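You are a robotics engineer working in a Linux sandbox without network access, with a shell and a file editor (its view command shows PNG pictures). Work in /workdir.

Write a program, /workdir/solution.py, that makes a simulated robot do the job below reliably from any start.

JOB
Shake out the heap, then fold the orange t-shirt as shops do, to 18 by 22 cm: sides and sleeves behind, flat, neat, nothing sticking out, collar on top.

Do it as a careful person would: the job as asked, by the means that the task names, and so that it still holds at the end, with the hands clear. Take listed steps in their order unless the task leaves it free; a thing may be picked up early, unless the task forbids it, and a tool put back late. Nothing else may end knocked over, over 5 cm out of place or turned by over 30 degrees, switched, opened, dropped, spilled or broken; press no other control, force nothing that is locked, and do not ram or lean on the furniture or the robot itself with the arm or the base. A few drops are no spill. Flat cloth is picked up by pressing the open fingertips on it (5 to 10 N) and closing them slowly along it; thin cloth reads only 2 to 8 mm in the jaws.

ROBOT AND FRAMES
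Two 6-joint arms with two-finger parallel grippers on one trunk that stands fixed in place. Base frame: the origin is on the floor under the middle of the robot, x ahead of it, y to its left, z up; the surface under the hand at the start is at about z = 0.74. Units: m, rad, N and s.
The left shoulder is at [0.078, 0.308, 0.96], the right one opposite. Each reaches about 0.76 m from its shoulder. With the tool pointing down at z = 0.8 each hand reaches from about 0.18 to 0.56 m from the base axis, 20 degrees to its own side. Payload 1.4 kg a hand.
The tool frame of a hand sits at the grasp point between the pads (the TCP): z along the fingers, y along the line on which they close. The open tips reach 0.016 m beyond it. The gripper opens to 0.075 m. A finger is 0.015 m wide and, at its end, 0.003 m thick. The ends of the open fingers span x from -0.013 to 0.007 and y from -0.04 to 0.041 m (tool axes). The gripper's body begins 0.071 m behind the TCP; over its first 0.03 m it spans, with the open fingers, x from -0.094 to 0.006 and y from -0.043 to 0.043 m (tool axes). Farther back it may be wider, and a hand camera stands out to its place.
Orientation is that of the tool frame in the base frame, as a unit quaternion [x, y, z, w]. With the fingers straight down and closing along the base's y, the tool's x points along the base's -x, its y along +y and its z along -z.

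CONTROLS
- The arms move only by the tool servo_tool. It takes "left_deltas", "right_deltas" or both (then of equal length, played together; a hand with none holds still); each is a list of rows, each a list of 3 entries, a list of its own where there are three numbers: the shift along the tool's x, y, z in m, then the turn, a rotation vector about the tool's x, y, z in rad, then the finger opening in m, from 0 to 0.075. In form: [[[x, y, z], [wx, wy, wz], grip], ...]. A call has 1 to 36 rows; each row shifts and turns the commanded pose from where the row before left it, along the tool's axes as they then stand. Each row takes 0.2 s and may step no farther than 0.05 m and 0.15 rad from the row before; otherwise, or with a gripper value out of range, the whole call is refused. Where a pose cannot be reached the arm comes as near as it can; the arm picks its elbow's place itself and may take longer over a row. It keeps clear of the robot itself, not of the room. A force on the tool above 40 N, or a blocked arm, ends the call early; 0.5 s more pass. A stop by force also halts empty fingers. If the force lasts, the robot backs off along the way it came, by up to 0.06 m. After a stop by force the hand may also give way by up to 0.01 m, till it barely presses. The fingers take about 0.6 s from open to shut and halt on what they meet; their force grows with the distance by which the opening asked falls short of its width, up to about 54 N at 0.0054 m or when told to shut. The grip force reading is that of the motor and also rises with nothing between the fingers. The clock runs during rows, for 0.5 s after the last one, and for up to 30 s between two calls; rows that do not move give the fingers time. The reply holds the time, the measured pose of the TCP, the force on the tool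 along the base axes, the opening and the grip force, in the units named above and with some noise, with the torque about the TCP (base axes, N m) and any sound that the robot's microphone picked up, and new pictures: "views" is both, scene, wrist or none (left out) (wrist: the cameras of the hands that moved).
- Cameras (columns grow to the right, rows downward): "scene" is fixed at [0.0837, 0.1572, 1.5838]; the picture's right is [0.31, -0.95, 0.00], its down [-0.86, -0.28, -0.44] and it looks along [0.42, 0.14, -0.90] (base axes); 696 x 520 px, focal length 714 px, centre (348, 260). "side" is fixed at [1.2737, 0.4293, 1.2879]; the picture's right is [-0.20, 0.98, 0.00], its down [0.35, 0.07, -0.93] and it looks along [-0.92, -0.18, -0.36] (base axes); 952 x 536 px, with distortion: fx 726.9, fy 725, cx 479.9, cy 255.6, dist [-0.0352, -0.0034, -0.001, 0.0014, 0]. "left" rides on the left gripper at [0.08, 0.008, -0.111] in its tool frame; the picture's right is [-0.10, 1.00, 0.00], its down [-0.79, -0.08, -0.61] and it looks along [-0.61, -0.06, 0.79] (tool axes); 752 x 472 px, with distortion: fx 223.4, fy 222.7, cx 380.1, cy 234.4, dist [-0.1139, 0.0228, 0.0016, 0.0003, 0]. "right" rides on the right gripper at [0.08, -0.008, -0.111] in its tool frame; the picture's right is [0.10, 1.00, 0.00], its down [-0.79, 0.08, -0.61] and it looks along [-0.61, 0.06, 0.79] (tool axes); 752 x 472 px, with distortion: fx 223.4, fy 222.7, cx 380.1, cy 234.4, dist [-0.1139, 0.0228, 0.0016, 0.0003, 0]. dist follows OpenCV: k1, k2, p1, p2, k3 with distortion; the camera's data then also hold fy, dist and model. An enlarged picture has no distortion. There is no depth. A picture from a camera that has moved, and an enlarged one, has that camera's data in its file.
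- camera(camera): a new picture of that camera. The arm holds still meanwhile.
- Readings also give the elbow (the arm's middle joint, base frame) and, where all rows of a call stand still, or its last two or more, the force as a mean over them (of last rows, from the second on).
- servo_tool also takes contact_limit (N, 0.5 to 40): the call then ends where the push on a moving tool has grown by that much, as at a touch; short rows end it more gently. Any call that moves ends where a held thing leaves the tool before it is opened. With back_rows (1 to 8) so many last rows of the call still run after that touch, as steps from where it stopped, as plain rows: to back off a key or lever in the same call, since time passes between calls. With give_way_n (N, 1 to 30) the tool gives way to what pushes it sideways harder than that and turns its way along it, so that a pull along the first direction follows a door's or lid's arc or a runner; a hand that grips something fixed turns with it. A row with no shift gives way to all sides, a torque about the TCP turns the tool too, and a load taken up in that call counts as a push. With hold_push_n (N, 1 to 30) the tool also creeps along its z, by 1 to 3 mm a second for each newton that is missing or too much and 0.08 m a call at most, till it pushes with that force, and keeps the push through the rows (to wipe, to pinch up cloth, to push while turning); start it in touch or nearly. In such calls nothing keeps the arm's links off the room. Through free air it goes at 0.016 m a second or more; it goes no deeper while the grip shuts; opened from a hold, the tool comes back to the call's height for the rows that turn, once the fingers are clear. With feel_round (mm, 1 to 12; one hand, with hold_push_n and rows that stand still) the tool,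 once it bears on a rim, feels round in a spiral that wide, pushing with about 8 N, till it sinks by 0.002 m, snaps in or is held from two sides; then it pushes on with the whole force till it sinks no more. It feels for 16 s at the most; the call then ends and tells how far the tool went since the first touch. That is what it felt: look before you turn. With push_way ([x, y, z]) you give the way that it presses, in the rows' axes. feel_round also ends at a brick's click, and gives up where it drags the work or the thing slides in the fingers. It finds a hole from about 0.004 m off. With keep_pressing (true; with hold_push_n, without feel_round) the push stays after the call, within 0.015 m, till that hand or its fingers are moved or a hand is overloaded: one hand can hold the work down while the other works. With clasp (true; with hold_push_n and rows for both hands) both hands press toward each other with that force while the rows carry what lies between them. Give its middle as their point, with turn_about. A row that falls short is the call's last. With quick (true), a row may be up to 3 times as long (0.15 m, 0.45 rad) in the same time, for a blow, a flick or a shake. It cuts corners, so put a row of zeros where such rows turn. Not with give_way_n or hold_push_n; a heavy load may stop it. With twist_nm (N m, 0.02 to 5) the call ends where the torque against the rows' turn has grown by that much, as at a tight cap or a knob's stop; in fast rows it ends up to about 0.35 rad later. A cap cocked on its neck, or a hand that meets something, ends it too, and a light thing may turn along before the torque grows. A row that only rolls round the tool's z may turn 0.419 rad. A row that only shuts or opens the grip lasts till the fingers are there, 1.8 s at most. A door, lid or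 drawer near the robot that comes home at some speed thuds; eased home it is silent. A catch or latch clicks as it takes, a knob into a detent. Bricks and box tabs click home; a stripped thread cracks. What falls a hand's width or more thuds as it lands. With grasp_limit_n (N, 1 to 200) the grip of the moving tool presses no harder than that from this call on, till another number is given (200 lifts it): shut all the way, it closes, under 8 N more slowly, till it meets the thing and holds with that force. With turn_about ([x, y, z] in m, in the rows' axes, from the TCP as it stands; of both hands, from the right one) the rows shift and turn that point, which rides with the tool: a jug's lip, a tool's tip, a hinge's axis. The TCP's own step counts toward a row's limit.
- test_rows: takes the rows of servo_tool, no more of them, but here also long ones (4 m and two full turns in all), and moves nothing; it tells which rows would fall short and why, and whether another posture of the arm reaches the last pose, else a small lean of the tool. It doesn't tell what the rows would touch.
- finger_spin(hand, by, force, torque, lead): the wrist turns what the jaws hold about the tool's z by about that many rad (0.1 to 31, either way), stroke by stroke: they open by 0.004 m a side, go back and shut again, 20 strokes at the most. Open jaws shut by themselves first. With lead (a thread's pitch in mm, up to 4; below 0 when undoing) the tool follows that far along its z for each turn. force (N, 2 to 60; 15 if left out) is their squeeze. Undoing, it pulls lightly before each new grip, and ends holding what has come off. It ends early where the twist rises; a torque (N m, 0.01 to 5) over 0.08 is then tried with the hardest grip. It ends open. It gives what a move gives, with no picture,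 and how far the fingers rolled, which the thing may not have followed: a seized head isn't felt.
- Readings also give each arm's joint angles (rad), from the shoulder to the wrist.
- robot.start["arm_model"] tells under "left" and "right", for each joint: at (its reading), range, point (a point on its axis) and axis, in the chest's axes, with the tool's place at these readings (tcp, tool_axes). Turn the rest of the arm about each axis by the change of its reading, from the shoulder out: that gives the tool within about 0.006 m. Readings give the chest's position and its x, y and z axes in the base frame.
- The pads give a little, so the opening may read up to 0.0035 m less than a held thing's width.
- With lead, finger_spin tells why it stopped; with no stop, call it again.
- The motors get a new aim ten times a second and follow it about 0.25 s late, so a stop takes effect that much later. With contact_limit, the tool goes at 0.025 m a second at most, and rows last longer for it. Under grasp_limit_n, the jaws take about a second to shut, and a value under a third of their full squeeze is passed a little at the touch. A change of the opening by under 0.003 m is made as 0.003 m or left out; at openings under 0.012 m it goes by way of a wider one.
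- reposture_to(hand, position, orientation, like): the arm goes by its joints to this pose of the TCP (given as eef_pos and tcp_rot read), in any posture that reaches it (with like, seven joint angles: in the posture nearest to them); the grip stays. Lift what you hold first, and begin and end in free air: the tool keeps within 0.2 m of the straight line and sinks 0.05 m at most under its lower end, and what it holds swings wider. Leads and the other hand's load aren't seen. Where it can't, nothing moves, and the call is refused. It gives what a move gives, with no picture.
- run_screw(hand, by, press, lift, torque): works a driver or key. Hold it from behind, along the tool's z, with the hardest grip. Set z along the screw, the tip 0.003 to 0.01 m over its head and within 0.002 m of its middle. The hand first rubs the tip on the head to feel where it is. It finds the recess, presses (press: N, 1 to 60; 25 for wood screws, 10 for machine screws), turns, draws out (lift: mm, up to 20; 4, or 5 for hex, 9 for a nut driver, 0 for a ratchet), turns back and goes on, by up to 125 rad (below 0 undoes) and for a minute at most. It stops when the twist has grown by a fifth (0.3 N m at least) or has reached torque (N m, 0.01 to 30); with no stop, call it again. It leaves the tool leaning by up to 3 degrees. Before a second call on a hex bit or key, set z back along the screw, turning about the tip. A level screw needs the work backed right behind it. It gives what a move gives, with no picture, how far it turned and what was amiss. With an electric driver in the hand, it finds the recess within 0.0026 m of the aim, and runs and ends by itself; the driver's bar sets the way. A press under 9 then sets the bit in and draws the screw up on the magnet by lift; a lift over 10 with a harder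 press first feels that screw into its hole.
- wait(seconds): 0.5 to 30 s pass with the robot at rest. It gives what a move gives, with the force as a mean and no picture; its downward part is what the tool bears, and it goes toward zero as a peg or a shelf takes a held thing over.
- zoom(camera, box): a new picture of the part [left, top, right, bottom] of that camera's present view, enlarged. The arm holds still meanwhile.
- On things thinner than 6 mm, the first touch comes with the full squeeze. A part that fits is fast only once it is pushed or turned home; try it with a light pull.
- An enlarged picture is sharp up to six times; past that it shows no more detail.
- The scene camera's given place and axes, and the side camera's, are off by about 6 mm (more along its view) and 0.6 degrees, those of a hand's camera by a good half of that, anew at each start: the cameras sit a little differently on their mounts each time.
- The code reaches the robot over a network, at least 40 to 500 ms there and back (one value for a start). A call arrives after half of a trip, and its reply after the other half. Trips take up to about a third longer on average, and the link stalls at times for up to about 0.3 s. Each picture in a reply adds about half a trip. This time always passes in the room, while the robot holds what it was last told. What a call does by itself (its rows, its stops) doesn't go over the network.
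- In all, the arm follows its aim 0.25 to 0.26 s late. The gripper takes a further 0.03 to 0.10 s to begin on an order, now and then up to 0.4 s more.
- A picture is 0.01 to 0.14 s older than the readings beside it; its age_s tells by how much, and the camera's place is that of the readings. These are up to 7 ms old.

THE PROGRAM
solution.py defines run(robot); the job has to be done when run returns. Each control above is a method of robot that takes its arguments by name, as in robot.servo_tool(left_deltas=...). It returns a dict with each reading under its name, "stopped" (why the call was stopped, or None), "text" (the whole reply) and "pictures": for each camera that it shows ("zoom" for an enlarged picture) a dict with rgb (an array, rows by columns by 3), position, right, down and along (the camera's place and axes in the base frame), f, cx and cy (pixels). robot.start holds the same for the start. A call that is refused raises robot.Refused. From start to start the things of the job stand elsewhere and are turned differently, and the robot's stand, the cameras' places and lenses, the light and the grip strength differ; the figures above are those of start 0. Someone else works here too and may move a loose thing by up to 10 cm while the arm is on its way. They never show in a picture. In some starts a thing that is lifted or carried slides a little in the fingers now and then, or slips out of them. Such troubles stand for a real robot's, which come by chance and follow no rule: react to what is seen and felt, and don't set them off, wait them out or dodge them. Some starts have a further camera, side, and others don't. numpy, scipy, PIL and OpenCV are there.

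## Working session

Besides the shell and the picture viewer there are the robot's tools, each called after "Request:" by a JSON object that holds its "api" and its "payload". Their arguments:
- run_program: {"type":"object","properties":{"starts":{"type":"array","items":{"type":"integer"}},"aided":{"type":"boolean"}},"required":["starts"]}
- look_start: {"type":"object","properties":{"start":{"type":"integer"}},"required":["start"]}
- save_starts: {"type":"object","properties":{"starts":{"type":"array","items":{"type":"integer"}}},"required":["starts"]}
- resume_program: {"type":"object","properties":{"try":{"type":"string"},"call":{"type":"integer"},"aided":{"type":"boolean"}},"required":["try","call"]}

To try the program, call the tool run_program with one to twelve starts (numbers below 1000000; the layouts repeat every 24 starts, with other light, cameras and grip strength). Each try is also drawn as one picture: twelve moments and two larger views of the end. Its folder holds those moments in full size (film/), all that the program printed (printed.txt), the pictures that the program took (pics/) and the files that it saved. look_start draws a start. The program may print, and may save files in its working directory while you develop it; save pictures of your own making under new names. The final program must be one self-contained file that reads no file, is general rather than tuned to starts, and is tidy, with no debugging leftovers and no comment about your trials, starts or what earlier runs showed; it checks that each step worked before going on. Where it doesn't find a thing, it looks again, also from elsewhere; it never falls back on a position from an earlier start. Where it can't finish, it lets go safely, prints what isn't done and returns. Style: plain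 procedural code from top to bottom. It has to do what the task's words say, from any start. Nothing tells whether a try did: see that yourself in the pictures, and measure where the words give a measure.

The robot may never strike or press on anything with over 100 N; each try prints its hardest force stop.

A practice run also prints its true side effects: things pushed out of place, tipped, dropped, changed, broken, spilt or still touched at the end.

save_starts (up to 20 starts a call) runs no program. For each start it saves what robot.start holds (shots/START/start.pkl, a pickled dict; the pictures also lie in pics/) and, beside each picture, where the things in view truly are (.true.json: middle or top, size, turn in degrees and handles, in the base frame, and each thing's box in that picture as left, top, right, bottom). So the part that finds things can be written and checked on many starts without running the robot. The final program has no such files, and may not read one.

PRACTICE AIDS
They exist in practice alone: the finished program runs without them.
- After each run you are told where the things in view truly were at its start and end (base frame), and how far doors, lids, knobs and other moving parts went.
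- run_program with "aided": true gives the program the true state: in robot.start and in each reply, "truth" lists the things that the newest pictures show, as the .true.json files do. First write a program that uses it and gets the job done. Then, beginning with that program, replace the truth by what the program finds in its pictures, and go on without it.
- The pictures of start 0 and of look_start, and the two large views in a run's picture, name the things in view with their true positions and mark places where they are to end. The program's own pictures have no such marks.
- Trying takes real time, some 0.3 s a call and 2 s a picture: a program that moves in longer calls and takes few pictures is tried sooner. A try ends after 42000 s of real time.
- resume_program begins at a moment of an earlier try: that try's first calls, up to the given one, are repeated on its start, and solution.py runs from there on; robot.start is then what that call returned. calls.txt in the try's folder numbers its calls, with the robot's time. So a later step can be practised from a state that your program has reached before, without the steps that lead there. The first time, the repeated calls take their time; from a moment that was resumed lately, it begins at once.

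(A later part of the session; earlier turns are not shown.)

Request:
{"api": "run_program", "payload": {"starts": [24,25,26,27,28,29,30,31,32,33,34,35], "aided": true}}

```text
start 24: the program ran to its end; ended at 55 s after 17 calls; force stops 0; side effects: none; picture: runs/008_start24/film.png
truly, at the start (base frame, m): orange t-shirt middle [0.417, 0.351, 0.772], its own corners (two of the hem, then the upper outer ends) [[0.496, 0.355, 0.741], [0.424, 0.346, 0.741], [0.368, 0.449, 0.741], [0.472, 0.274, 0.741]], the middle of its top edge [0.333, 0.373, 0.745], 20% lying open; red mailer left inner wall middle [0.34, -0.158, 0.741], turned to 0.0 degrees (shut 90.0, open 0.0); red mailer left wall top middle [0.34, -0.193, 0.741], turned to 0.0 degrees (shut 90.0, open 0.0); red mailer left outer wall middle [0.34, -0.229, 0.741], turned to -0.0 degrees (shut 90.0, open 0.0); red mailer left front ear middle [0.255, -0.241, 0.741], turned to -0.0 degrees (shut 90.0, open 0.0); red mailer left back ear middle [0.425, -0.241, 0.741], turned to 0.0 degrees (shut 90.0, open 0.0); red mailer left lid wing middle [0.511, -0.249, 0.741], turned to 0.0 degrees (shut 90.0, open 0.0); red mailer front wall middle [0.254, -0.35, 0.741], turned to 0.0 degrees (shut 90.0, open 0.0); red mailer middle [0.34, -0.35, 0.741], turned -90.0 degrees; enamel basin middle [0.654, 0.015, 0.78], turned -88.0 degrees
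truly, at the end (base frame, m): orange t-shirt middle [0.317, 0.366, 0.761], its own corners (two of the hem, then the upper outer ends) [[0.345, 0.425, 0.741], [0.334, 0.381, 0.752], [0.224, 0.276, 0.741], [0.388, 0.328, 0.741]], the middle of its top edge [0.321, 0.234, 0.748], 29% lying open; red mailer left inner wall middle [0.34, -0.158, 0.741], turned to 0.0 degrees (shut 90.0, open 0.0); red mailer left wall top middle [0.34, -0.193, 0.741], turned to 0.0 degrees (shut 90.0, open 0.0); red mailer left outer wall middle [0.34, -0.229, 0.741], turned to -0.0 degrees (shut 90.0, open 0.0); red mailer left front ear middle [0.255, -0.241, 0.741], turned to -0.0 degrees (shut 90.0, open 0.0); red mailer left back ear middle [0.425, -0.241, 0.741], turned to 0.0 degrees (shut 90.0, open 0.0); red mailer middle [0.34, -0.35, 0.741], turned -90.0 degrees; red mailer front wall middle [0.254, -0.35, 0.741], turned to 0.0 degrees (shut 90.0, open 0.0)
truly, parts that move: red mailer left inner wall turns from 90 (shut) to 0 (open) degrees: 0 at the start, 0 to 0 on the way, 0 at the end; red mailer left wall top turns from 90 (shut) to 0 (open) degrees: 0 at the start, 0 to 0 on the way, 0 at the end; red mailer left outer wall turns from 90 (shut) to 0 (open) degrees: -0 at the start, -0 to -0 on the way, -0 at the end; red mailer left front ear turns from 90 (shut) to 0 (open) degrees: -0 at the start, -0 to -0 on the way, -0 at the end; red mailer left back ear turns from 90 (shut) to 0 (open) degrees: 0 at the start, 0 to 0 on the way, 0 at the end; red mailer left lid wing turns from 90 (shut) to 0 (open) degrees: 0 at the start, 0 to 0 on the way, 0 at the end; red mailer front wall turns from 90 (shut) to 0 (open) degrees: 0 at the start, 0 to 0 on the way, 0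 at the end; red mailer back wall turns from 90 (shut) to 0 (open) degrees: -0 at the start, -0 to -0 on the way, -0 at the end

start 25: the program ran to its end; ended at 41 s after 15 calls; force stops 0; side effects: none; picture: runs/008_start25/film.png
truly, at the start (base frame, m): orange t-shirt middle [0.373, 0.269, 0.772], its own corners (two of the hem, then the upper outer ends) [[0.294, 0.265, 0.741], [0.366, 0.274, 0.741], [0.422, 0.171, 0.741], [0.318, 0.346, 0.741]], the middle of its top edge [0.457, 0.247, 0.745], 21% lying open; red mailer left back ear middle [0.375, -0.341, 0.741], turned to 0.0 degrees (shut 90.0, open 0.0); red mailer left lid wing middle [0.461, -0.349, 0.741], turned to 0.0 degrees (shut 90.0, open 0.0); red mailer left wall top middle [0.29, -0.293, 0.741], turned to 0.0 degrees (shut 90.0, open 0.0); red mailer left outer wall middle [0.29, -0.329, 0.741], turned to -0.0 degrees (shut 90.0, open 0.0); red mailer left inner wall middle [0.29, -0.258, 0.741], turned to 0.0 degrees (shut 90.0, open 0.0); red mailer back wall middle [0.377, -0.45, 0.741], turned to -0.0 degrees (shut 90.0, open 0.0); red mailer lid middle [0.461, -0.45, 0.741], turned to -0.0 degrees (shut 90.0, open 0.0); red mailer middle [0.29, -0.45, 0.741], turned -90.0 degrees; red mailer left front ear middle [0.205, -0.341, 0.741], turned to -0.0 degrees (shut 90.0, open 0.0); red mailer tuck flap middle [0.543, -0.45, 0.741], turned to -0.0 degrees (shut 90.0, open 0.0); red mailer front wall middle [0.204, -0.45, 0.741], turned to 0.0 degrees (shut 90.0, open 0.0); red mailer right lid wing middle [0.461, -0.551, 0.741], turned to 0.0 degrees (shut 90.0, open 0.0); red mailer right back ear middle [0.375, -0.559, 0.741], turned to 0.0 degrees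 (shut 90.0, open 0.0); red mailer right outer wall middle [0.29, -0.571, 0.741], turned to -0.0 degrees (shut 90.0, open 0.0); leaflet middle [0.679, -0.48, 0.873], turned -90.0 degrees
truly, at the end (base frame, m): orange t-shirt middle [0.3, 0.395, 0.763], its own corners (two of the hem, then the upper outer ends) [[0.242, 0.314, 0.761], [0.287, 0.379, 0.757], [0.355, 0.313, 0.758], [0.239, 0.245, 0.741]], the middle of its top edge [0.395, 0.354, 0.747], 25% lying open; red mailer left inner wall middle [0.29, -0.258, 0.741], turned to 0.0 degrees (shut 90.0, open 0.0); red mailer left wall top middle [0.29, -0.293, 0.741], turned to 0.0 degrees (shut 90.0, open 0.0); red mailer left outer wall middle [0.29, -0.329, 0.741], turned to -0.0 degrees (shut 90.0, open 0.0); enamel basin middle [0.627, -0.062, 0.78], turned -94.0 degrees; red mailer left back ear middle [0.375, -0.341, 0.741], turned to 0.0 degrees (shut 90.0, open 0.0)
truly, parts that move: red mailer left back ear turns from 90 (shut) to 0 (open) degrees: 0 at the start, 0 to 0 on the way, 0 at the end; red mailer left lid wing turns from 90 (shut) to 0 (open) degrees: 0 at the start, 0 to 0 on the way, 0 at the end; red mailer left wall top turns from 90 (shut) to 0 (open) degrees: 0 at the start, 0 to 0 on the way, 0 at the end; red mailer left outer wall turns from 90 (shut) to 0 (open) degrees: -0 at the start, -0 to -0 on the way, -0 at the end; red mailer left inner wall turns from 90 (shut) to 0 (open) degrees: 0 at the start, 0 to 0 on the way, 0 at the end; red mailer back wall turns from 90 (shut) to 0 (open) degrees: -0 at the start, -0 to -0 on the way, -0 at the end; red mailer lid turns from 90 (shut) to 0 (open) degrees: -0 at the start, -0 to -0 on the way, -0 at the end; red mailer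 left front ear turns from 90 (shut) to 0 (open) degrees: -0 at the start, -0 to -0 on the way, -0 at the end

start 26: the program ran to its end; ended at 42 s after 15 calls; force stops 0; side effects: none; picture: runs/008_start26/film.png
truly, at the start (base frame, m): orange t-shirt middle [0.373, 0.369, 0.772], its own corners (two of the hem, then the upper outer ends) [[0.294, 0.365, 0.741], [0.366, 0.374, 0.741], [0.422, 0.271, 0.741], [0.318, 0.446, 0.741]], the middle of its top edge [0.457, 0.347, 0.745], 21% lying open; red mailer left inner wall middle [0.29, -0.158, 0.741], turned to 0.0 degrees (shut 90.0, open 0.0); red mailer left wall top middle [0.29, -0.193, 0.741], turned to 0.0 degrees (shut 90.0, open 0.0); red mailer left outer wall middle [0.29, -0.229, 0.741], turned to -0.0 degrees (shut 90.0, open 0.0); red mailer left front ear middle [0.205, -0.241, 0.741], turned to -0.0 degrees (shut 90.0, open 0.0); red mailer left back ear middle [0.375, -0.241, 0.741], turned to 0.0 degrees (shut 90.0, open 0.0); enamel basin middle [0.61, 0.02, 0.78], turned -79.0 degrees; red mailer left lid wing middle [0.461, -0.249, 0.741], turned to 0.0 degrees (shut 90.0, open 0.0)
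truly, at the end (base frame, m): orange t-shirt middle [0.296, 0.394, 0.762], its own corners (two of the hem, then the upper outer ends) [[0.256, 0.31, 0.76], [0.28, 0.386, 0.747], [0.374, 0.319, 0.754], [0.236, 0.25, 0.741]], the middle of its top edge [0.395, 0.352, 0.746], 25% lying open; red mailer left inner wall middle [0.29, -0.158, 0.741], turned to 0.0 degrees (shut 90.0, open 0.0); red mailer left wall top middle [0.29, -0.193, 0.741], turned to 0.0 degrees (shut 90.0, open 0.0); red mailer left outer wall middle [0.29, -0.229, 0.741], turned to -0.0 degrees (shut 90.0, open 0.0); red mailer left back ear middle [0.375, -0.241, 0.741], turned to 0.0 degrees (shut 90.0, open 0.0); red mailer left front ear middle [0.205, -0.241, 0.741], turned to -0.0 degrees (shut 90.0, open 0.0); enamel basin middle [0.61, 0.02, 0.78], turned -79.0 degrees; red mailer middle [0.29, -0.35, 0.741], turned -90.0 degrees; red mailer back wall middle [0.377, -0.35, 0.741], turned to -0.0 degrees (shut 90.0, open 0.0)
truly, parts that move: red mailer left inner wall turns from 90 (shut) to 0 (open) degrees: 0 at the start, 0 to 0 on the way, 0 at the end; red mailer left wall top turns from 90 (shut) to 0 (open) degrees: 0 at the start, 0 to 0 on the way, 0 at the end; red mailer left outer wall turns from 90 (shut) to 0 (open) degrees: -0 at the start, -0 to -0 on the way, -0 at the end; red mailer left front ear turns from 90 (shut) to 0 (open) degrees: -0 at the start, -0 to -0 on the way, -0 at the end; red mailer left back ear turns from 90 (shut) to 0 (open) degrees: 0 at the start, 0 to 0 on the way, 0 at the end; red mailer left lid wing turns from 90 (shut) to 0 (open) degrees: 0 at the start, 0 to 0 on the way, 0 at the end; red mailer back wall turns from 90 (shut) to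 0 (open) degrees: -0 at the start, -0 to -0 on the way, -0 at the end; red mailer front wall turns from 90 (shut) to 0 (open) degrees: 0 at the start, 0 to 0 on the way, 0 at the end

start 27: the program ran to its end; ended at 65 s after 22 calls; force stops 0; side effects: none; picture: runs/008_start27/film.png
truly, at the start (base frame, m): orange t-shirt middle [0.367, 0.351, 0.772], its own corners (two of the hem, then the upper outer ends) [[0.446, 0.355, 0.741], [0.374, 0.346, 0.741], [0.318, 0.449, 0.741], [0.422, 0.274, 0.741]], the middle of its top edge [0.283, 0.373, 0.745], 20% lying open; red mailer back wall middle [0.377, -0.35, 0.741], turned to -0.0 degrees (shut 90.0, open 0.0); red mailer left back ear middle [0.375, -0.241, 0.741], turned to 0.0 degrees (shut 90.0, open 0.0); red mailer lid middle [0.461, -0.35, 0.741], turned to -0.0 degrees (shut 90.0, open 0.0); red mailer left lid wing middle [0.461, -0.249, 0.741], turned to 0.0 degrees (shut 90.0, open 0.0); red mailer middle [0.29, -0.35, 0.741], turned -90.0 degrees; red mailer left outer wall middle [0.29, -0.229, 0.741], turned to -0.0 degrees (shut 90.0, open 0.0); red mailer left wall top middle [0.29, -0.193, 0.741], turned to 0.0 degrees (shut 90.0, open 0.0); red mailer tuck flap middle [0.543, -0.35, 0.741], turned to -0.0 degrees (shut 90.0, open 0.0); red mailer right back ear middle [0.375, -0.459, 0.741], turned to 0.0 degrees (shut 90.0, open 0.0); red mailer right lid wing middle [0.461, -0.451, 0.741], turned to 0.0 degrees (shut 90.0, open 0.0); red mailer left inner wall middle [0.29, -0.158, 0.741], turned to 0.0 degrees (shut 90.0, open 0.0); red mailer front wall middle [0.204, -0.35, 0.741], turned to 0.0 degrees (shut 90.0, open 0.0); red mailer left front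 ear middle [0.205, -0.241, 0.741], turned to -0.0 degrees (shut 90.0, open 0.0); red mailer right outer wall middle [0.29, -0.471, 0.741], turned to -0.0 degrees (shut 90.0, open 0.0); red mailer right wall top middle [0.29, -0.507, 0.741], turned to 0.0 degrees (shut 90.0, open 0.0)
truly, at the end (base frame, m): orange t-shirt middle [0.318, 0.33, 0.76], its own corners (two of the hem, then the upper outer ends) [[0.408, 0.251, 0.758], [0.338, 0.255, 0.741], [0.29, 0.195, 0.743], [0.358, 0.247, 0.773]], the middle of its top edge [0.336, 0.275, 0.775], 26% lying open; red mailer left inner wall middle [0.29, -0.158, 0.741], turned to 0.0 degrees (shut 90.0, open 0.0); red mailer left wall top middle [0.29, -0.193, 0.741], turned to 0.0 degrees (shut 90.0, open 0.0); red mailer left outer wall middle [0.29, -0.229, 0.741], turned to -0.0 degrees (shut 90.0, open 0.0); red mailer left back ear middle [0.375, -0.241, 0.741], turned to 0.0 degrees (shut 90.0, open 0.0); red mailer left front ear middle [0.205, -0.241, 0.741], turned to -0.0 degrees (shut 90.0, open 0.0); red mailer left lid wing middle [0.461, -0.249, 0.741], turned to 0.0 degrees (shut 90.0, open 0.0); enamel basin middle [0.62, 0.03, 0.78], turned -86.0 degrees; red mailer middle [0.29, -0.35, 0.741], turned -90.0 degrees; red mailer back wall middle [0.377, -0.35, 0.741], turned to -0.0 degrees (shut 90.0, open 0.0)
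truly, parts that move: red mailer back wall turns from 90 (shut) to 0 (open) degrees: -0 at the start, -0 to -0 on the way, -0 at the end; red mailer left back ear turns from 90 (shut) to 0 (open) degrees: 0 at the start, 0 to 0 on the way, 0 at the end; red mailer lid turns from 90 (shut) to 0 (open) degrees: -0 at the start, -0 to -0 on the way, -0 at the end; red mailer left lid wing turns from 90 (shut) to 0 (open) degrees: 0 at the start, 0 to 0 on the way, 0 at the end; red mailer left outer wall turns from 90 (shut) to 0 (open) degrees: -0 at the start, -0 to -0 on the way, -0 at the end; red mailer left wall top turns from 90 (shut) to 0 (open) degrees: 0 at the start, 0 to 0 on the way, 0 at the end; red mailer tuck flap turns from 90 (shut) to 0 (open) degrees: -0 at the start, -0 to -0 on the way, -0 at the end; red mailer right back ear turns from 90 (shut) to 0 (open) degrees: 0 at the start, 0 to 0 on the way, 0 at the end

start 28: the program ran to its end; ended at 46 s after 15 calls; force stops 0; side effects: none; picture: runs/008_start28/film.png
truly, at the start (base frame, m): orange t-shirt middle [0.367, 0.401, 0.772], its own corners (two of the hem, then the upper outer ends) [[0.446, 0.405, 0.741], [0.374, 0.396, 0.741], [0.318, 0.499, 0.741], [0.422, 0.324, 0.741]], the middle of its top edge [0.283, 0.423, 0.745], 20% lying open; red mailer left inner wall middle [0.29, -0.108, 0.741], turned to 0.0 degrees (shut 90.0, open 0.0); red mailer left wall top middle [0.29, -0.143, 0.741], turned to 0.0 degrees (shut 90.0, open 0.0); red mailer left outer wall middle [0.29, -0.179, 0.741], turned to -0.0 degrees (shut 90.0, open 0.0); red mailer left front ear middle [0.205, -0.191, 0.741], turned to -0.0 degrees (shut 90.0, open 0.0);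 red mailer left back ear middle [0.375, -0.191, 0.741], turned to 0.0 degrees (shut 90.0, open 0.0); red mailer left lid wing middle [0.461, -0.199, 0.741], turned to 0.0 degrees (shut 90.0, open 0.0); red mailer middle [0.29, -0.3, 0.741], turned -90.0 degrees; red mailer front wall middle [0.204, -0.3, 0.741], turned to 0.0 degrees (shut 90.0, open 0.0); red mailer back wall middle [0.377, -0.3, 0.741], turned to -0.0 degrees (shut 90.0, open 0.0); enamel basin middle [0.608, 0.073, 0.78], turned -80.0 degrees; red mailer lid middle [0.461, -0.3, 0.741], turned to -0.0 degrees (shut 90.0, open 0.0)
truly, at the end (base frame, m): orange t-shirt middle [0.318, 0.395, 0.765], its own corners (two of the hem, then the upper outer ends) [[0.349, 0.412, 0.741], [0.332, 0.388, 0.753], [0.259, 0.39, 0.741], [0.39, 0.325, 0.741]], the middle of its top edge [0.228, 0.335, 0.742], 25% lying open; red mailer left inner wall middle [0.29, -0.108, 0.741], turned to 0.0 degrees (shut 90.0, open 0.0); red mailer left wall top middle [0.29, -0.143, 0.741], turned to 0.0 degrees (shut 90.0, open 0.0); red mailer left outer wall middle [0.29, -0.179, 0.741], turned to -0.0 degrees (shut 90.0, open 0.0); red mailer left back ear middle [0.375, -0.191, 0.741], turned to 0.0 degrees (shut 90.0, open 0.0); red mailer left front ear middle [0.205, -0.191, 0.741], turned to -0.0 degrees (shut 90.0, open 0.0); red mailer left lid wing middle [0.461, -0.199, 0.741], turned to 0.0 degrees (shut 90.0, open 0.0); red mailer middle [0.29, -0.3, 0.741], turned -90.0 degrees; red mailer back wall middle [0.377, -0.3, 0.741], turned to -0.0 degrees (shut 90.0, open 0.0); red mailer front wall middle [0.204, -0.3, 0.741], turned to 0.0 degrees (shut 90.0, open 0.0); red mailer lid middle [0.461, -0.3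, 0.741], turned to -0.0 degrees (shut 90.0, open 0.0); enamel basin middle [0.608, 0.073, 0.78], turned -80.0 degrees
truly, parts that move: red mailer left inner wall turns from 90 (shut) to 0 (open) degrees: 0 at the start, 0 to 0 on the way, 0 at the end; red mailer left wall top turns from 90 (shut) to 0 (open) degrees: 0 at the start, 0 to 0 on the way, 0 at the end; red mailer left outer wall turns from 90 (shut) to 0 (open) degrees: -0 at the start, -0 to -0 on the way, -0 at the end; red mailer left front ear turns from 90 (shut) to 0 (open) degrees: -0 at the start, -0 to -0 on the way, -0 at the end; red mailer left back ear turns from 90 (shut) to 0 (open) degrees: 0 at the start, 0 to 0 on the way, 0 at the end; red mailer left lid wing turns from 90 (shut) to 0 (open) degrees: 0 at the start, 0 to 0 on the way, 0 at the end; red mailer front wall turns from 90 (shut) to 0 (open) degrees: 0 at the start, 0 to 0 on the way, 0 at the end; red mailer back wall turns from 90 (shut) to 0 (open) degrees: -0 at the start, -0 to -0 on the way, -0 at the end

start 29: the program ran to its end; ended at 237 s after 94 calls; force stops 0; side effects: none; picture: runs/008_start29/film.png
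truly, at the start (base frame, m): orange t-shirt middle [0.373, 0.369, 0.772], its own corners (two of the hem, then the upper outer ends) [[0.294, 0.365, 0.741], [0.366, 0.374, 0.741], [0.422, 0.271, 0.741], [0.318, 0.446, 0.741]], the middle of its top edge [0.457, 0.347, 0.745], 21% lying open; red mailer left inner wall middle [0.29, -0.158, 0.741], turned to 0.0 degrees (shut 90.0, open 0.0); red mailer left wall top middle [0.29, -0.193, 0.741], turned to 0.0 degrees (shut 90.0, open 0.0); red mailer left outer wall middle [0.29, -0.229, 0.741], turned to -0.0 degrees (shut 90.0, open 0.0); red mailer left front ear middle [0.205, -0.241, 0.741], turned to -0.0 degrees (shut 90.0, open 0.0); red mailer left back ear middle [0.375, -0.241, 0.741], turned to 0.0 degrees (shut 90.0, open 0.0); enamel basin middle [0.613, 0.067, 0.78], turned -92.0 degrees; red mailer left lid wing middle [0.461, -0.249, 0.741], turned to 0.0 degrees (shut 90.0, open 0.0)
truly, at the end (base frame, m): orange t-shirt middle [0.381, 0.283, 0.76], its own corners (two of the hem, then the upper outer ends) [[0.458, 0.124, 0.742], [0.276, 0.162, 0.753], [0.389, 0.296, 0.753], [0.507, 0.291, 0.76]], the middle of its top edge [0.396, 0.348, 0.747], 32% lying open; red mailer left inner wall middle [0.29, -0.158, 0.742], turned to -0.0 degrees (shut 90.0, open 0.0); red mailer left wall top middle [0.29, -0.193, 0.742], turned to -0.0 degrees (shut 90.0, open 0.0); red mailer left outer wall middle [0.29, -0.229, 0.742], turned to 0.0 degrees (shut 90.0, open 0.0); red mailer left back ear middle [0.375, -0.241, 0.742], turned to 0.0 degrees (shut 90.0, open 0.0); red mailer left front ear middle [0.205, -0.241, 0.742], turned to 0.0 degrees (shut 90.0, open 0.0); red mailer left lid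 wing middle [0.461, -0.249, 0.742], turned to -0.0 degrees (shut 90.0, open 0.0); enamel basin middle [0.613, 0.067, 0.78], turned -92.0 degrees
truly, parts that move: red mailer left inner wall turns from 90 (shut) to 0 (open) degrees: 0 at the start, 0 to 0 on the way, -0 at the end; red mailer left wall top turns from 90 (shut) to 0 (open) degrees: 0 at the start, 0 to 0 on the way, -0 at the end; red mailer left outer wall turns from 90 (shut) to 0 (open) degrees: -0 at the start, -0 to -0 on the way, 0 at the end; red mailer left front ear turns from 90 (shut) to 0 (open) degrees: -0 at the start, -0 to -0 on the way, 0 at the end; red mailer left back ear turns from 90 (shut) to 0 (open) degrees: 0 at the start, 0 to 0 on the way, 0 at the end; red mailer left lid wing turns from 90 (shut) to 0 (open) degrees: 0 at the start, 0 to 0 on the way, -0 at the end; red mailer back wall turns from 90 (shut) to 0 (open) degrees: -0 at the start, -0 to -0 on the way, 0 at the end; red mailer front wall turns from 90 (shut) to 0 (open) degrees: 0 at the start, 0 to 0 on the way, -0 at the end

start 30: the program ran to its end; ended at 167 s after 77 calls; force stops 0; side effects: none; picture: runs/008_start30/film.png
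truly, at the start (base frame, m): orange t-shirt middle [0.373, 0.319, 0.772], its own corners (two of the hem, then the upper outer ends) [[0.294, 0.315, 0.741], [0.366, 0.324, 0.741], [0.422, 0.221, 0.741], [0.318, 0.396, 0.741]], the middle of its top edge [0.457, 0.297, 0.745], 21% lying open; red mailer left inner wall middle [0.29, -0.208, 0.741], turned to 0.0 degrees (shut 90.0, open 0.0); red mailer left wall top middle [0.29, -0.243, 0.741], turned to 0.0 degrees (shut 90.0, open 0.0); red mailer left outer wall middle [0.29, -0.279, 0.741], turned to -0.0 degrees (shut 90.0, open 0.0); red mailer left front ear middle [0.205, -0.291, 0.741], turned to -0.0 degrees (shut 90.0, open 0.0); enamel basin middle [0.61, -0.006, 0.78], turned -83.0 degrees; red mailer left back ear middle [0.375, -0.291, 0.741], turned to 0.0 degrees (shut 90.0, open 0.0); red mailer left lid wing middle [0.461, -0.299, 0.741], turned to 0.0 degrees (shut 90.0, open 0.0)
truly, at the end (base frame, m): orange t-shirt middle [0.401, 0.383, 0.75], its own corners (two of the hem, then the upper outer ends) [[0.509, 0.188, 0.742], [0.247, 0.21, 0.75], [0.401, 0.505, 0.76], [0.471, 0.393, 0.773]], the middle of its top edge [0.436, 0.567, 0.744], 55% lying open; red mailer left inner wall middle [0.29, -0.208, 0.741], turned to 0.0 degrees (shut 90.0, open 0.0); red mailer left wall top middle [0.29, -0.243, 0.741], turned to 0.0 degrees (shut 90.0, open 0.0); red mailer left outer wall middle [0.29, -0.279, 0.741], turned to -0.0 degrees (shut 90.0, open 0.0); red mailer left front ear middle [0.205, -0.291, 0.741], turned to -0.0 degrees (shut 90.0, open 0.0); enamel basin middle [0.619, -0.013, 0.78], turned -85.0 degrees
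truly, parts that move: red mailer left inner wall turns from 90 (shut) to 0 (open) degrees: 0 at the start, 0 to 0 on the way, 0 at the end; red mailer left wall top turns from 90 (shut) to 0 (open) degrees: 0 at the start, 0 to 0 on the way, 0 at the end; red mailer left outer wall turns from 90 (shut) to 0 (open) degrees: -0 at the start, -0 to -0 on the way, -0 at the end; red mailer left front ear turns from 90 (shut) to 0 (open) degrees: -0 at the start, -0 to -0 on the way, -0 at the end; red mailer left back ear turns from 90 (shut) to 0 (open) degrees: 0 at the start, 0 to 0 on the way, 0 at the end; red mailer left lid wing turns from 90 (shut) to 0 (open) degrees: 0 at the start, 0 to 0 on the way, 0 at the end; red mailer back wall turns from 90 (shut) to 0 (open) degrees: -0 at the start, -0 to -0 on the way, -0 at the end; red mailer front wall turns from 90 (shut) to 0 (open) degrees: 0 at the start, 0 to 0 on the way, 0 at the end

start 31: the program ran to its end; ended at 50 s after 17 calls; force stops 0; side effects: none; picture: runs/008_start31/film.png
truly, at the start (base frame, m): orange t-shirt middle [0.367, 0.401, 0.772], its own corners (two of the hem, then the upper outer ends) [[0.446, 0.405, 0.741], [0.374, 0.396, 0.741], [0.318, 0.499, 0.741], [0.422, 0.324, 0.741]], the middle of its top edge [0.283, 0.423, 0.745], 20% lying open; red mailer left inner wall middle [0.29, -0.108, 0.741], turned to 0.0 degrees (shut 90.0, open 0.0); red mailer left wall top middle [0.29, -0.143, 0.741], turned to 0.0 degrees (shut 90.0, open 0.0); red mailer left outer wall middle [0.29, -0.179, 0.741], turned to -0.0 degrees (shut 90.0, open 0.0); red mailer left front ear middle [0.205, -0.191, 0.741], turned to -0.0 degrees (shut 90.0, open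 0.0); red mailer left back ear middle [0.375, -0.191, 0.741], turned to 0.0 degrees (shut 90.0, open 0.0); red mailer left lid wing middle [0.461, -0.199, 0.741], turned to 0.0 degrees (shut 90.0, open 0.0); red mailer middle [0.29, -0.3, 0.741], turned -90.0 degrees; red mailer front wall middle [0.204, -0.3, 0.741], turned to 0.0 degrees (shut 90.0, open 0.0); red mailer back wall middle [0.377, -0.3, 0.741], turned to -0.0 degrees (shut 90.0, open 0.0); enamel basin middle [0.61, 0.116, 0.78], turned -80.0 degrees; red mailer lid middle [0.461, -0.3, 0.741], turned to -0.0 degrees (shut 90.0, open 0.0)
truly, at the end (base frame, m): orange t-shirt middle [0.317, 0.37, 0.762], its own corners (two of the hem, then the upper outer ends) [[0.371, 0.414, 0.741], [0.325, 0.391, 0.747], [0.219, 0.297, 0.741], [0.391, 0.337, 0.741]], the middle of its top edge [0.325, 0.234, 0.741], 28% lying open; red mailer left inner wall middle [0.29, -0.108, 0.741], turned to 0.0 degrees (shut 90.0, open 0.0); red mailer left wall top middle [0.29, -0.143, 0.741], turned to 0.0 degrees (shut 90.0, open 0.0); red mailer left outer wall middle [0.29, -0.179, 0.741], turned to -0.0 degrees (shut 90.0, open 0.0); red mailer left back ear middle [0.375, -0.191, 0.741], turned to 0.0 degrees (shut 90.0, open 0.0); red mailer left front ear middle [0.205, -0.191, 0.741], turned to -0.0 degrees (shut 90.0, open 0.0); red mailer left lid wing middle [0.461, -0.199, 0.741], turned to 0.0 degrees (shut 90.0, open 0.0); red mailer middle [0.29, -0.3, 0.741], turned -90.0 degrees; red mailer back wall middle [0.377, -0.3, 0.741], turned to -0.0 degrees (shut 90.0, open 0.0); red mailer front wall middle [0.204, -0.3, 0.741], turned to 0.0 degrees (shut 90.0, open 0.0); red mailer lid middle [0.461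, -0.3, 0.741], turned to -0.0 degrees (shut 90.0, open 0.0)
truly, parts that move: red mailer left inner wall turns from 90 (shut) to 0 (open) degrees: 0 at the start, 0 to 0 on the way, 0 at the end; red mailer left wall top turns from 90 (shut) to 0 (open) degrees: 0 at the start, 0 to 0 on the way, 0 at the end; red mailer left outer wall turns from 90 (shut) to 0 (open) degrees: -0 at the start, -0 to -0 on the way, -0 at the end; red mailer left front ear turns from 90 (shut) to 0 (open) degrees: -0 at the start, -0 to -0 on the way, -0 at the end; red mailer left back ear turns from 90 (shut) to 0 (open) degrees: 0 at the start, 0 to 0 on the way, 0 at the end; red mailer left lid wing turns from 90 (shut) to 0 (open) degrees: 0 at the start, 0 to 0 on the way, 0 at the end; red mailer front wall turns from 90 (shut) to 0 (open) degrees: 0 at the start, 0 to 0 on the way, 0 at the end; red mailer back wall turns from 90 (shut) to 0 (open) degrees: -0 at the start, -0 to -0 on the way, -0 at the end

start 32: the program ran to its end; ended at 49 s after 17 calls; force stops 0; side effects: none; picture: runs/008_start32/film.png
truly, at the start (base frame, m): orange t-shirt middle [0.417, 0.301, 0.772], its own corners (two of the hem, then the upper outer ends) [[0.496, 0.305, 0.741], [0.424, 0.296, 0.741], [0.368, 0.399, 0.741], [0.472, 0.224, 0.741]], the middle of its top edge [0.333, 0.323, 0.745], 20% lying open; red mailer left back ear middle [0.425, -0.291, 0.741], turned to 0.0 degrees (shut 90.0, open 0.0); red mailer left outer wall middle [0.34, -0.279, 0.741], turned to -0.0 degrees (shut 90.0, open 0.0); red mailer left wall top middle [0.34, -0.243, 0.741], turned to 0.0 degrees (shut 90.0, open 0.0); red mailer back wall middle [0.427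, -0.4, 0.741], turned to -0.0 degrees (shut 90.0, open 0.0); red mailer left inner wall middle [0.34, -0.208, 0.741], turned to 0.0 degrees (shut 90.0, open 0.0); red mailer middle [0.34, -0.4, 0.741], turned -90.0 degrees; red mailer left lid wing middle [0.511, -0.299, 0.741], turned to 0.0 degrees (shut 90.0, open 0.0); red mailer left front ear middle [0.255, -0.291, 0.741], turned to -0.0 degrees (shut 90.0, open 0.0); red mailer lid middle [0.511, -0.4, 0.741], turned to -0.0 degrees (shut 90.0, open 0.0); red mailer front wall middle [0.254, -0.4, 0.741], turned to 0.0 degrees (shut 90.0, open 0.0); red mailer right back ear middle [0.425, -0.509, 0.741], turned to 0.0 degrees (shut 90.0, open 0.0); red mailer tuck flap middle [0.593, -0.4, 0.741], turned to -0.0 degrees (shut 90.0, open 0.0); red mailer right outer wall middle [0.34, -0.521, 0.741], turned to -0.0 degrees (shut 90.0, open 0.0); red mailer right lid wing middle [0.511, -0.501, 0.741], turned to 0.0 degrees (shut 90.0, open 0.0); red mailer right front ear middle [0.255, -0.509, 0.741], turned to -0.0 degrees (shut 90.0, open 0.0)
truly, at the end (base frame, m): orange t-shirt middle [0.318, 0.363, 0.761], its own corners (two of the hem, then the upper outer ends) [[0.359, 0.401, 0.741], [0.346, 0.38, 0.754], [0.224, 0.291, 0.741], [0.397, 0.322, 0.741]], the middle of its top edge [0.304, 0.233, 0.745], 29% lying open; red mailer left inner wall middle [0.34, -0.208, 0.741], turned to 0.0 degrees (shut 90.0, open 0.0); red mailer left wall top middle [0.34, -0.243, 0.741], turned to 0.0 degrees (shut 90.0, open 0.0); red mailer left outer wall middle [0.34, -0.279, 0.741], turned to -0.0 degrees (shut 90.0, open 0.0); red mailer left front ear middle [0.255, -0.291, 0.741], turned to -0.0 degrees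 (shut 90.0, open 0.0); red mailer left back ear middle [0.425, -0.291, 0.741], turned to 0.0 degrees (shut 90.0, open 0.0)
truly, parts that move: red mailer left back ear turns from 90 (shut) to 0 (open) degrees: 0 at the start, 0 to 0 on the way, 0 at the end; red mailer left outer wall turns from 90 (shut) to 0 (open) degrees: -0 at the start, -0 to -0 on the way, -0 at the end; red mailer left wall top turns from 90 (shut) to 0 (open) degrees: 0 at the start, 0 to 0 on the way, 0 at the end; red mailer back wall turns from 90 (shut) to 0 (open) degrees: -0 at the start, -0 to -0 on the way, -0 at the end; red mailer left inner wall turns from 90 (shut) to 0 (open) degrees: 0 at the start, 0 to 0 on the way, 0 at the end; red mailer left lid wing turns from 90 (shut) to 0 (open) degrees: 0 at the start, 0 to 0 on the way, 0 at the end; red mailer left front ear turns from 90 (shut) to 0 (open) degrees: -0 at the start, -0 to -0 on the way, -0 at the end; red mailer lid turns from 90 (shut) to 0 (open) degrees: -0 at the start, -0 to -0 on the way, -0 at the end

start 33: the program ran to its end; ended at 95 s after 43 calls; force stops 0; side effects: none; picture: runs/008_start33/film.png
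truly, at the start (base frame, m): orange t-shirt middle [0.367, 0.301, 0.772], its own corners (two of the hem, then the upper outer ends) [[0.446, 0.305, 0.741], [0.374, 0.296, 0.741], [0.318, 0.399, 0.741], [0.422, 0.224, 0.741]], the middle of its top edge [0.283, 0.323, 0.745], 20% lying open; red mailer left back ear middle [0.375, -0.291, 0.741], turned to 0.0 degrees (shut 90.0, open 0.0); red mailer left lid wing middle [0.461, -0.299, 0.741], turned to 0.0 degrees (shut 90.0, open 0.0); red mailer back wall middle [0.377, -0.4, 0.741], turned to -0.0 degrees (shut 90.0, open 0.0); red mailer left outer wall middle [0.29, -0.279, 0.741], turned to -0.0 degrees (shut 90.0, open 0.0); red mailer left wall top middle [0.29, -0.243, 0.741], turned to 0.0 degrees (shut 90.0, open 0.0); red mailer lid middle [0.461, -0.4, 0.741], turned to -0.0 degrees (shut 90.0, open 0.0); red mailer left inner wall middle [0.29, -0.208, 0.741], turned to 0.0 degrees (shut 90.0, open 0.0); red mailer middle [0.29, -0.4, 0.741], turned -90.0 degrees; red mailer tuck flap middle [0.543, -0.4, 0.741], turned to -0.0 degrees (shut 90.0, open 0.0); red mailer left front ear middle [0.205, -0.291, 0.741], turned to -0.0 degrees (shut 90.0, open 0.0); red mailer right back ear middle [0.375, -0.509, 0.741], turned to 0.0 degrees (shut 90.0, open 0.0); red mailer right lid wing middle [0.461, -0.501, 0.741], turned to 0.0 degrees (shut 90.0, open 0.0); red mailer front wall middle [0.204, -0.4, 0.741], turned to 0.0 degrees (shut 90.0, open 0.0); red mailer right outer wall middle [0.29, -0.521, 0.741], turned to -0.0 degrees (shut 90.0, open 0.0); red mailer right wall top middle [0.29, -0.557, 0.741], turned to 0.0 degrees (shut 90.0, open 0.0)
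truly, at the end (base frame, m): orange t-shirt middle [0.444, 0.05, 0.756], its own corners (two of the hem, then the upper outer ends) [[0.497, 0.287, 0.751], [0.359, 0.199, 0.743], [0.363, -0.099, 0.741], [0.389, 0.094, 0.741]], the middle of its top edge [0.464, -0.123, 0.742], 35% lying open; red mailer left inner wall middle [0.29, -0.208, 0.741], turned to 0.0 degrees (shut 90.0, open 0.0); red mailer left wall top middle [0.29, -0.243, 0.741], turned to 0.0 degrees (shut 90.0, open 0.0); red mailer left outer wall middle [0.29, -0.279, 0.741], turned to -0.0 degrees (shut 90.0, open 0.0); red mailer left back ear middle [0.375, -0.291, 0.741], turned to 0.0 degrees (shut 90.0, open 0.0); red mailer left front ear middle [0.205, -0.291, 0.741], turned to -0.0 degrees (shut 90.0, open 0.0); enamel basin middle [0.625, -0.037, 0.78], turned -95.0 degrees
truly, parts that move: red mailer left back ear turns from 90 (shut) to 0 (open) degrees: 0 at the start, 0 to 0 on the way, 0 at the end; red mailer left lid wing turns from 90 (shut) to 0 (open) degrees: 0 at the start, 0 to 0 on the way, 0 at the end; red mailer back wall turns from 90 (shut) to 0 (open) degrees: -0 at the start, -0 to -0 on the way, -0 at the end; red mailer left outer wall turns from 90 (shut) to 0 (open) degrees: -0 at the start, -0 to -0 on the way, -0 at the end; red mailer left wall top turns from 90 (shut) to 0 (open) degrees: 0 at the start, 0 to 0 on the way, 0 at the end; red mailer lid turns from 90 (shut) to 0 (open) degrees: -0 at the start, -0 to -0 on the way, 0 at the end; red mailer left inner wall turns from 90 (shut) to 0 (open) degrees: 0 at the start, 0 to 0 on the way, 0 at the end; red mailer tuck flap turns from 90 (shut) to 0 (open) degrees: -0 at the start, -0 to -0 on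 the way, 0 at the end

start 34: the program ran to its end; ended at 172 s after 70 calls; force stops 0; side effects: none; picture: runs/008_start34/film.png
truly, at the start (base frame, m): orange t-shirt middle [0.373, 0.369, 0.772], its own corners (two of the hem, then the upper outer ends) [[0.294, 0.365, 0.741], [0.366, 0.374, 0.741], [0.422, 0.271, 0.741], [0.318, 0.446, 0.741]], the middle of its top edge [0.457, 0.347, 0.745], 21% lying open; red mailer left inner wall middle [0.29, -0.158, 0.741], turned to 0.0 degrees (shut 90.0, open 0.0); red mailer left wall top middle [0.29, -0.193, 0.741], turned to 0.0 degrees (shut 90.0, open 0.0); red mailer left outer wall middle [0.29, -0.229, 0.741], turned to -0.0 degrees (shut 90.0, open 0.0); red mailer left front ear middle [0.205, -0.241, 0.741], turned to -0.0 degrees (shut 90.0, open 0.0); red mailer left back ear middle [0.375, -0.241, 0.741], turned to 0.0 degrees (shut 90.0, open 0.0); red mailer left lid wing middle [0.461, -0.249, 0.741], turned to 0.0 degrees (shut 90.0, open 0.0); enamel basin middle [0.617, 0.058, 0.78], turned -98.0 degrees; red mailer middle [0.29, -0.35, 0.741], turned -90.0 degrees; red mailer front wall middle [0.204, -0.35, 0.741], turned to 0.0 degrees (shut 90.0, open 0.0); red mailer back wall middle [0.377, -0.35, 0.741], turned to -0.0 degrees (shut 90.0, open 0.0)
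truly, at the end (base frame, m): orange t-shirt middle [0.441, -0.018, 0.759], its own corners (two of the hem, then the upper outer ends) [[0.437, 0.118, 0.741], [0.481, 0.21, 0.75], [0.357, 0.057, 0.742], [0.43, -0.169, 0.741]], the middle of its top edge [0.415, -0.155, 0.744], 30% lying open; red mailer left inner wall middle [0.29, -0.152, 0.742], turned to 0.3 degrees (shut 90.0, open 0.0); red mailer left wall top middle [0.29, -0.187, 0.742], turned to -0.3 degrees (shut 90.0, open 0.0); red mailer left outer wall middle [0.29, -0.223, 0.742], turned to 0.0 degrees (shut 90.0, open 0.0); red mailer left back ear middle [0.375, -0.235, 0.742], turned to 0.0 degrees (shut 90.0, open 0.0); red mailer left front ear middle [0.205, -0.235, 0.742], turned to -0.0 degrees (shut 90.0, open 0.0); red mailer left lid wing middle [0.461, -0.243, 0.742], turned to -0.0 degrees (shut 90.0, open 0.0); red mailer middle [0.29, -0.344, 0.742], turned -90.0 degrees; red mailer back wall middle [0.377, -0.344, 0.742], turned to -0.0 degrees (shut 90.0, open 0.0); enamel basin middle [0.617, 0.058, 0.78], turned -98.0 degrees
truly, parts that move: red mailer left inner wall turns from 90 (shut) to 0 (open) degrees: 0 at the start, 0 to 0.3 on the way, 0.3 at the end; red mailer left wall top turns from 90 (shut) to 0 (open) degrees: 0 at the start, -0.3 to 0 on the way, -0.3 at the end; red mailer left outer wall turns from 90 (shut) to 0 (open) degrees: -0 at the start, -0 to -0 on the way, 0 at the end; red mailer left front ear turns from 90 (shut) to 0 (open) degrees: -0 at the start, -0 to -0 on the way, -0 at the end; red mailer left back ear turns from 90 (shut) to 0 (open) degrees: 0 at the start, 0 to 0 on the way, 0 at the end; red mailer left lid wing turns from 90 (shut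) to 0 (open) degrees: 0 at the start, 0 to 0 on the way, -0 at the end; red mailer front wall turns from 90 (shut) to 0 (open) degrees: 0 at the start, 0 to 0 on the way, 0 at the end; red mailer back wall turns from 90 (shut) to 0 (open) degrees: -0 at the start, -0 to -0 on the way, -0 at the end

start 35: the program ran to its end; ended at 47 s after 15 calls; force stops 0; side effects: none; picture: runs/008_start35/film.png
truly, at the start (base frame, m): orange t-shirt middle [0.373, 0.319, 0.772], its own corners (two of the hem, then the upper outer ends) [[0.294, 0.315, 0.741], [0.366, 0.324, 0.741], [0.422, 0.221, 0.741], [0.318, 0.396, 0.741]], the middle of its top edge [0.457, 0.297, 0.745], 21% lying open; red mailer left inner wall middle [0.29, -0.208, 0.741], turned to 0.0 degrees (shut 90.0, open 0.0); red mailer left wall top middle [0.29, -0.243, 0.741], turned to 0.0 degrees (shut 90.0, open 0.0); red mailer left outer wall middle [0.29, -0.279, 0.741], turned to -0.0 degrees (shut 90.0, open 0.0); red mailer left front ear middle [0.205, -0.291, 0.741], turned to -0.0 degrees (shut 90.0, open 0.0); red mailer left back ear middle [0.375, -0.291, 0.741], turned to 0.0 degrees (shut 90.0, open 0.0); enamel basin middle [0.602, 0.005, 0.78], turned -85.0 degrees; red mailer left lid wing middle [0.461, -0.299, 0.741], turned to 0.0 degrees (shut 90.0, open 0.0)
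truly, at the end (base frame, m): orange t-shirt middle [0.295, 0.401, 0.762], its own corners (two of the hem, then the upper outer ends) [[0.244, 0.316, 0.757], [0.267, 0.382, 0.754], [0.346, 0.325, 0.777], [0.229, 0.247, 0.741]], the middle of its top edge [0.391, 0.359, 0.742], 24% lying open; red mailer left inner wall middle [0.29, -0.208, 0.741], turned to 0.0 degrees (shut 90.0, open 0.0); red mailer left wall top middle [0.29, -0.243, 0.741], turned to 0.0 degrees (shut 90.0, open 0.0); red mailer left outer wall middle [0.29, -0.279, 0.741], turned to -0.0 degrees (shut 90.0, open 0.0); red mailer left back ear middle [0.375, -0.291, 0.741], turned to 0.0 degrees (shut 90.0, open 0.0); enamel basin middle [0.602, 0.005, 0.78], turned -85.0 degrees; red mailer left front ear middle [0.205, -0.291, 0.741], turned to -0.0 degrees (shut 90.0, open 0.0)
truly, parts that move: red mailer left inner wall turns from 90 (shut) to 0 (open) degrees: 0 at the start, 0 to 0 on the way, 0 at the end; red mailer left wall top turns from 90 (shut) to 0 (open) degrees: 0 at the start, 0 to 0 on the way, 0 at the end; red mailer left outer wall turns from 90 (shut) to 0 (open) degrees: -0 at the start, -0 to -0 on the way, -0 at the end; red mailer left front ear turns from 90 (shut) to 0 (open) degrees: -0 at the start, -0 to -0 on the way, -0 at the end; red mailer left back ear turns from 90 (shut) to 0 (open) degrees: 0 at the start, 0 to 0 on the way, 0 at the end; red mailer left lid wing turns from 90 (shut) to 0 (open) degrees: 0 at the start, 0 to 0 on the way, 0 at the end; red mailer back wall turns from 90 (shut) to 0 (open) degrees: -0 at the start, -0 to -0 on the way, -0 at the end; red mailer front wall turns from 90 (shut) to 0 (open) degrees: 0 at the start,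 0 to 0 on the way, 0 at the end
```

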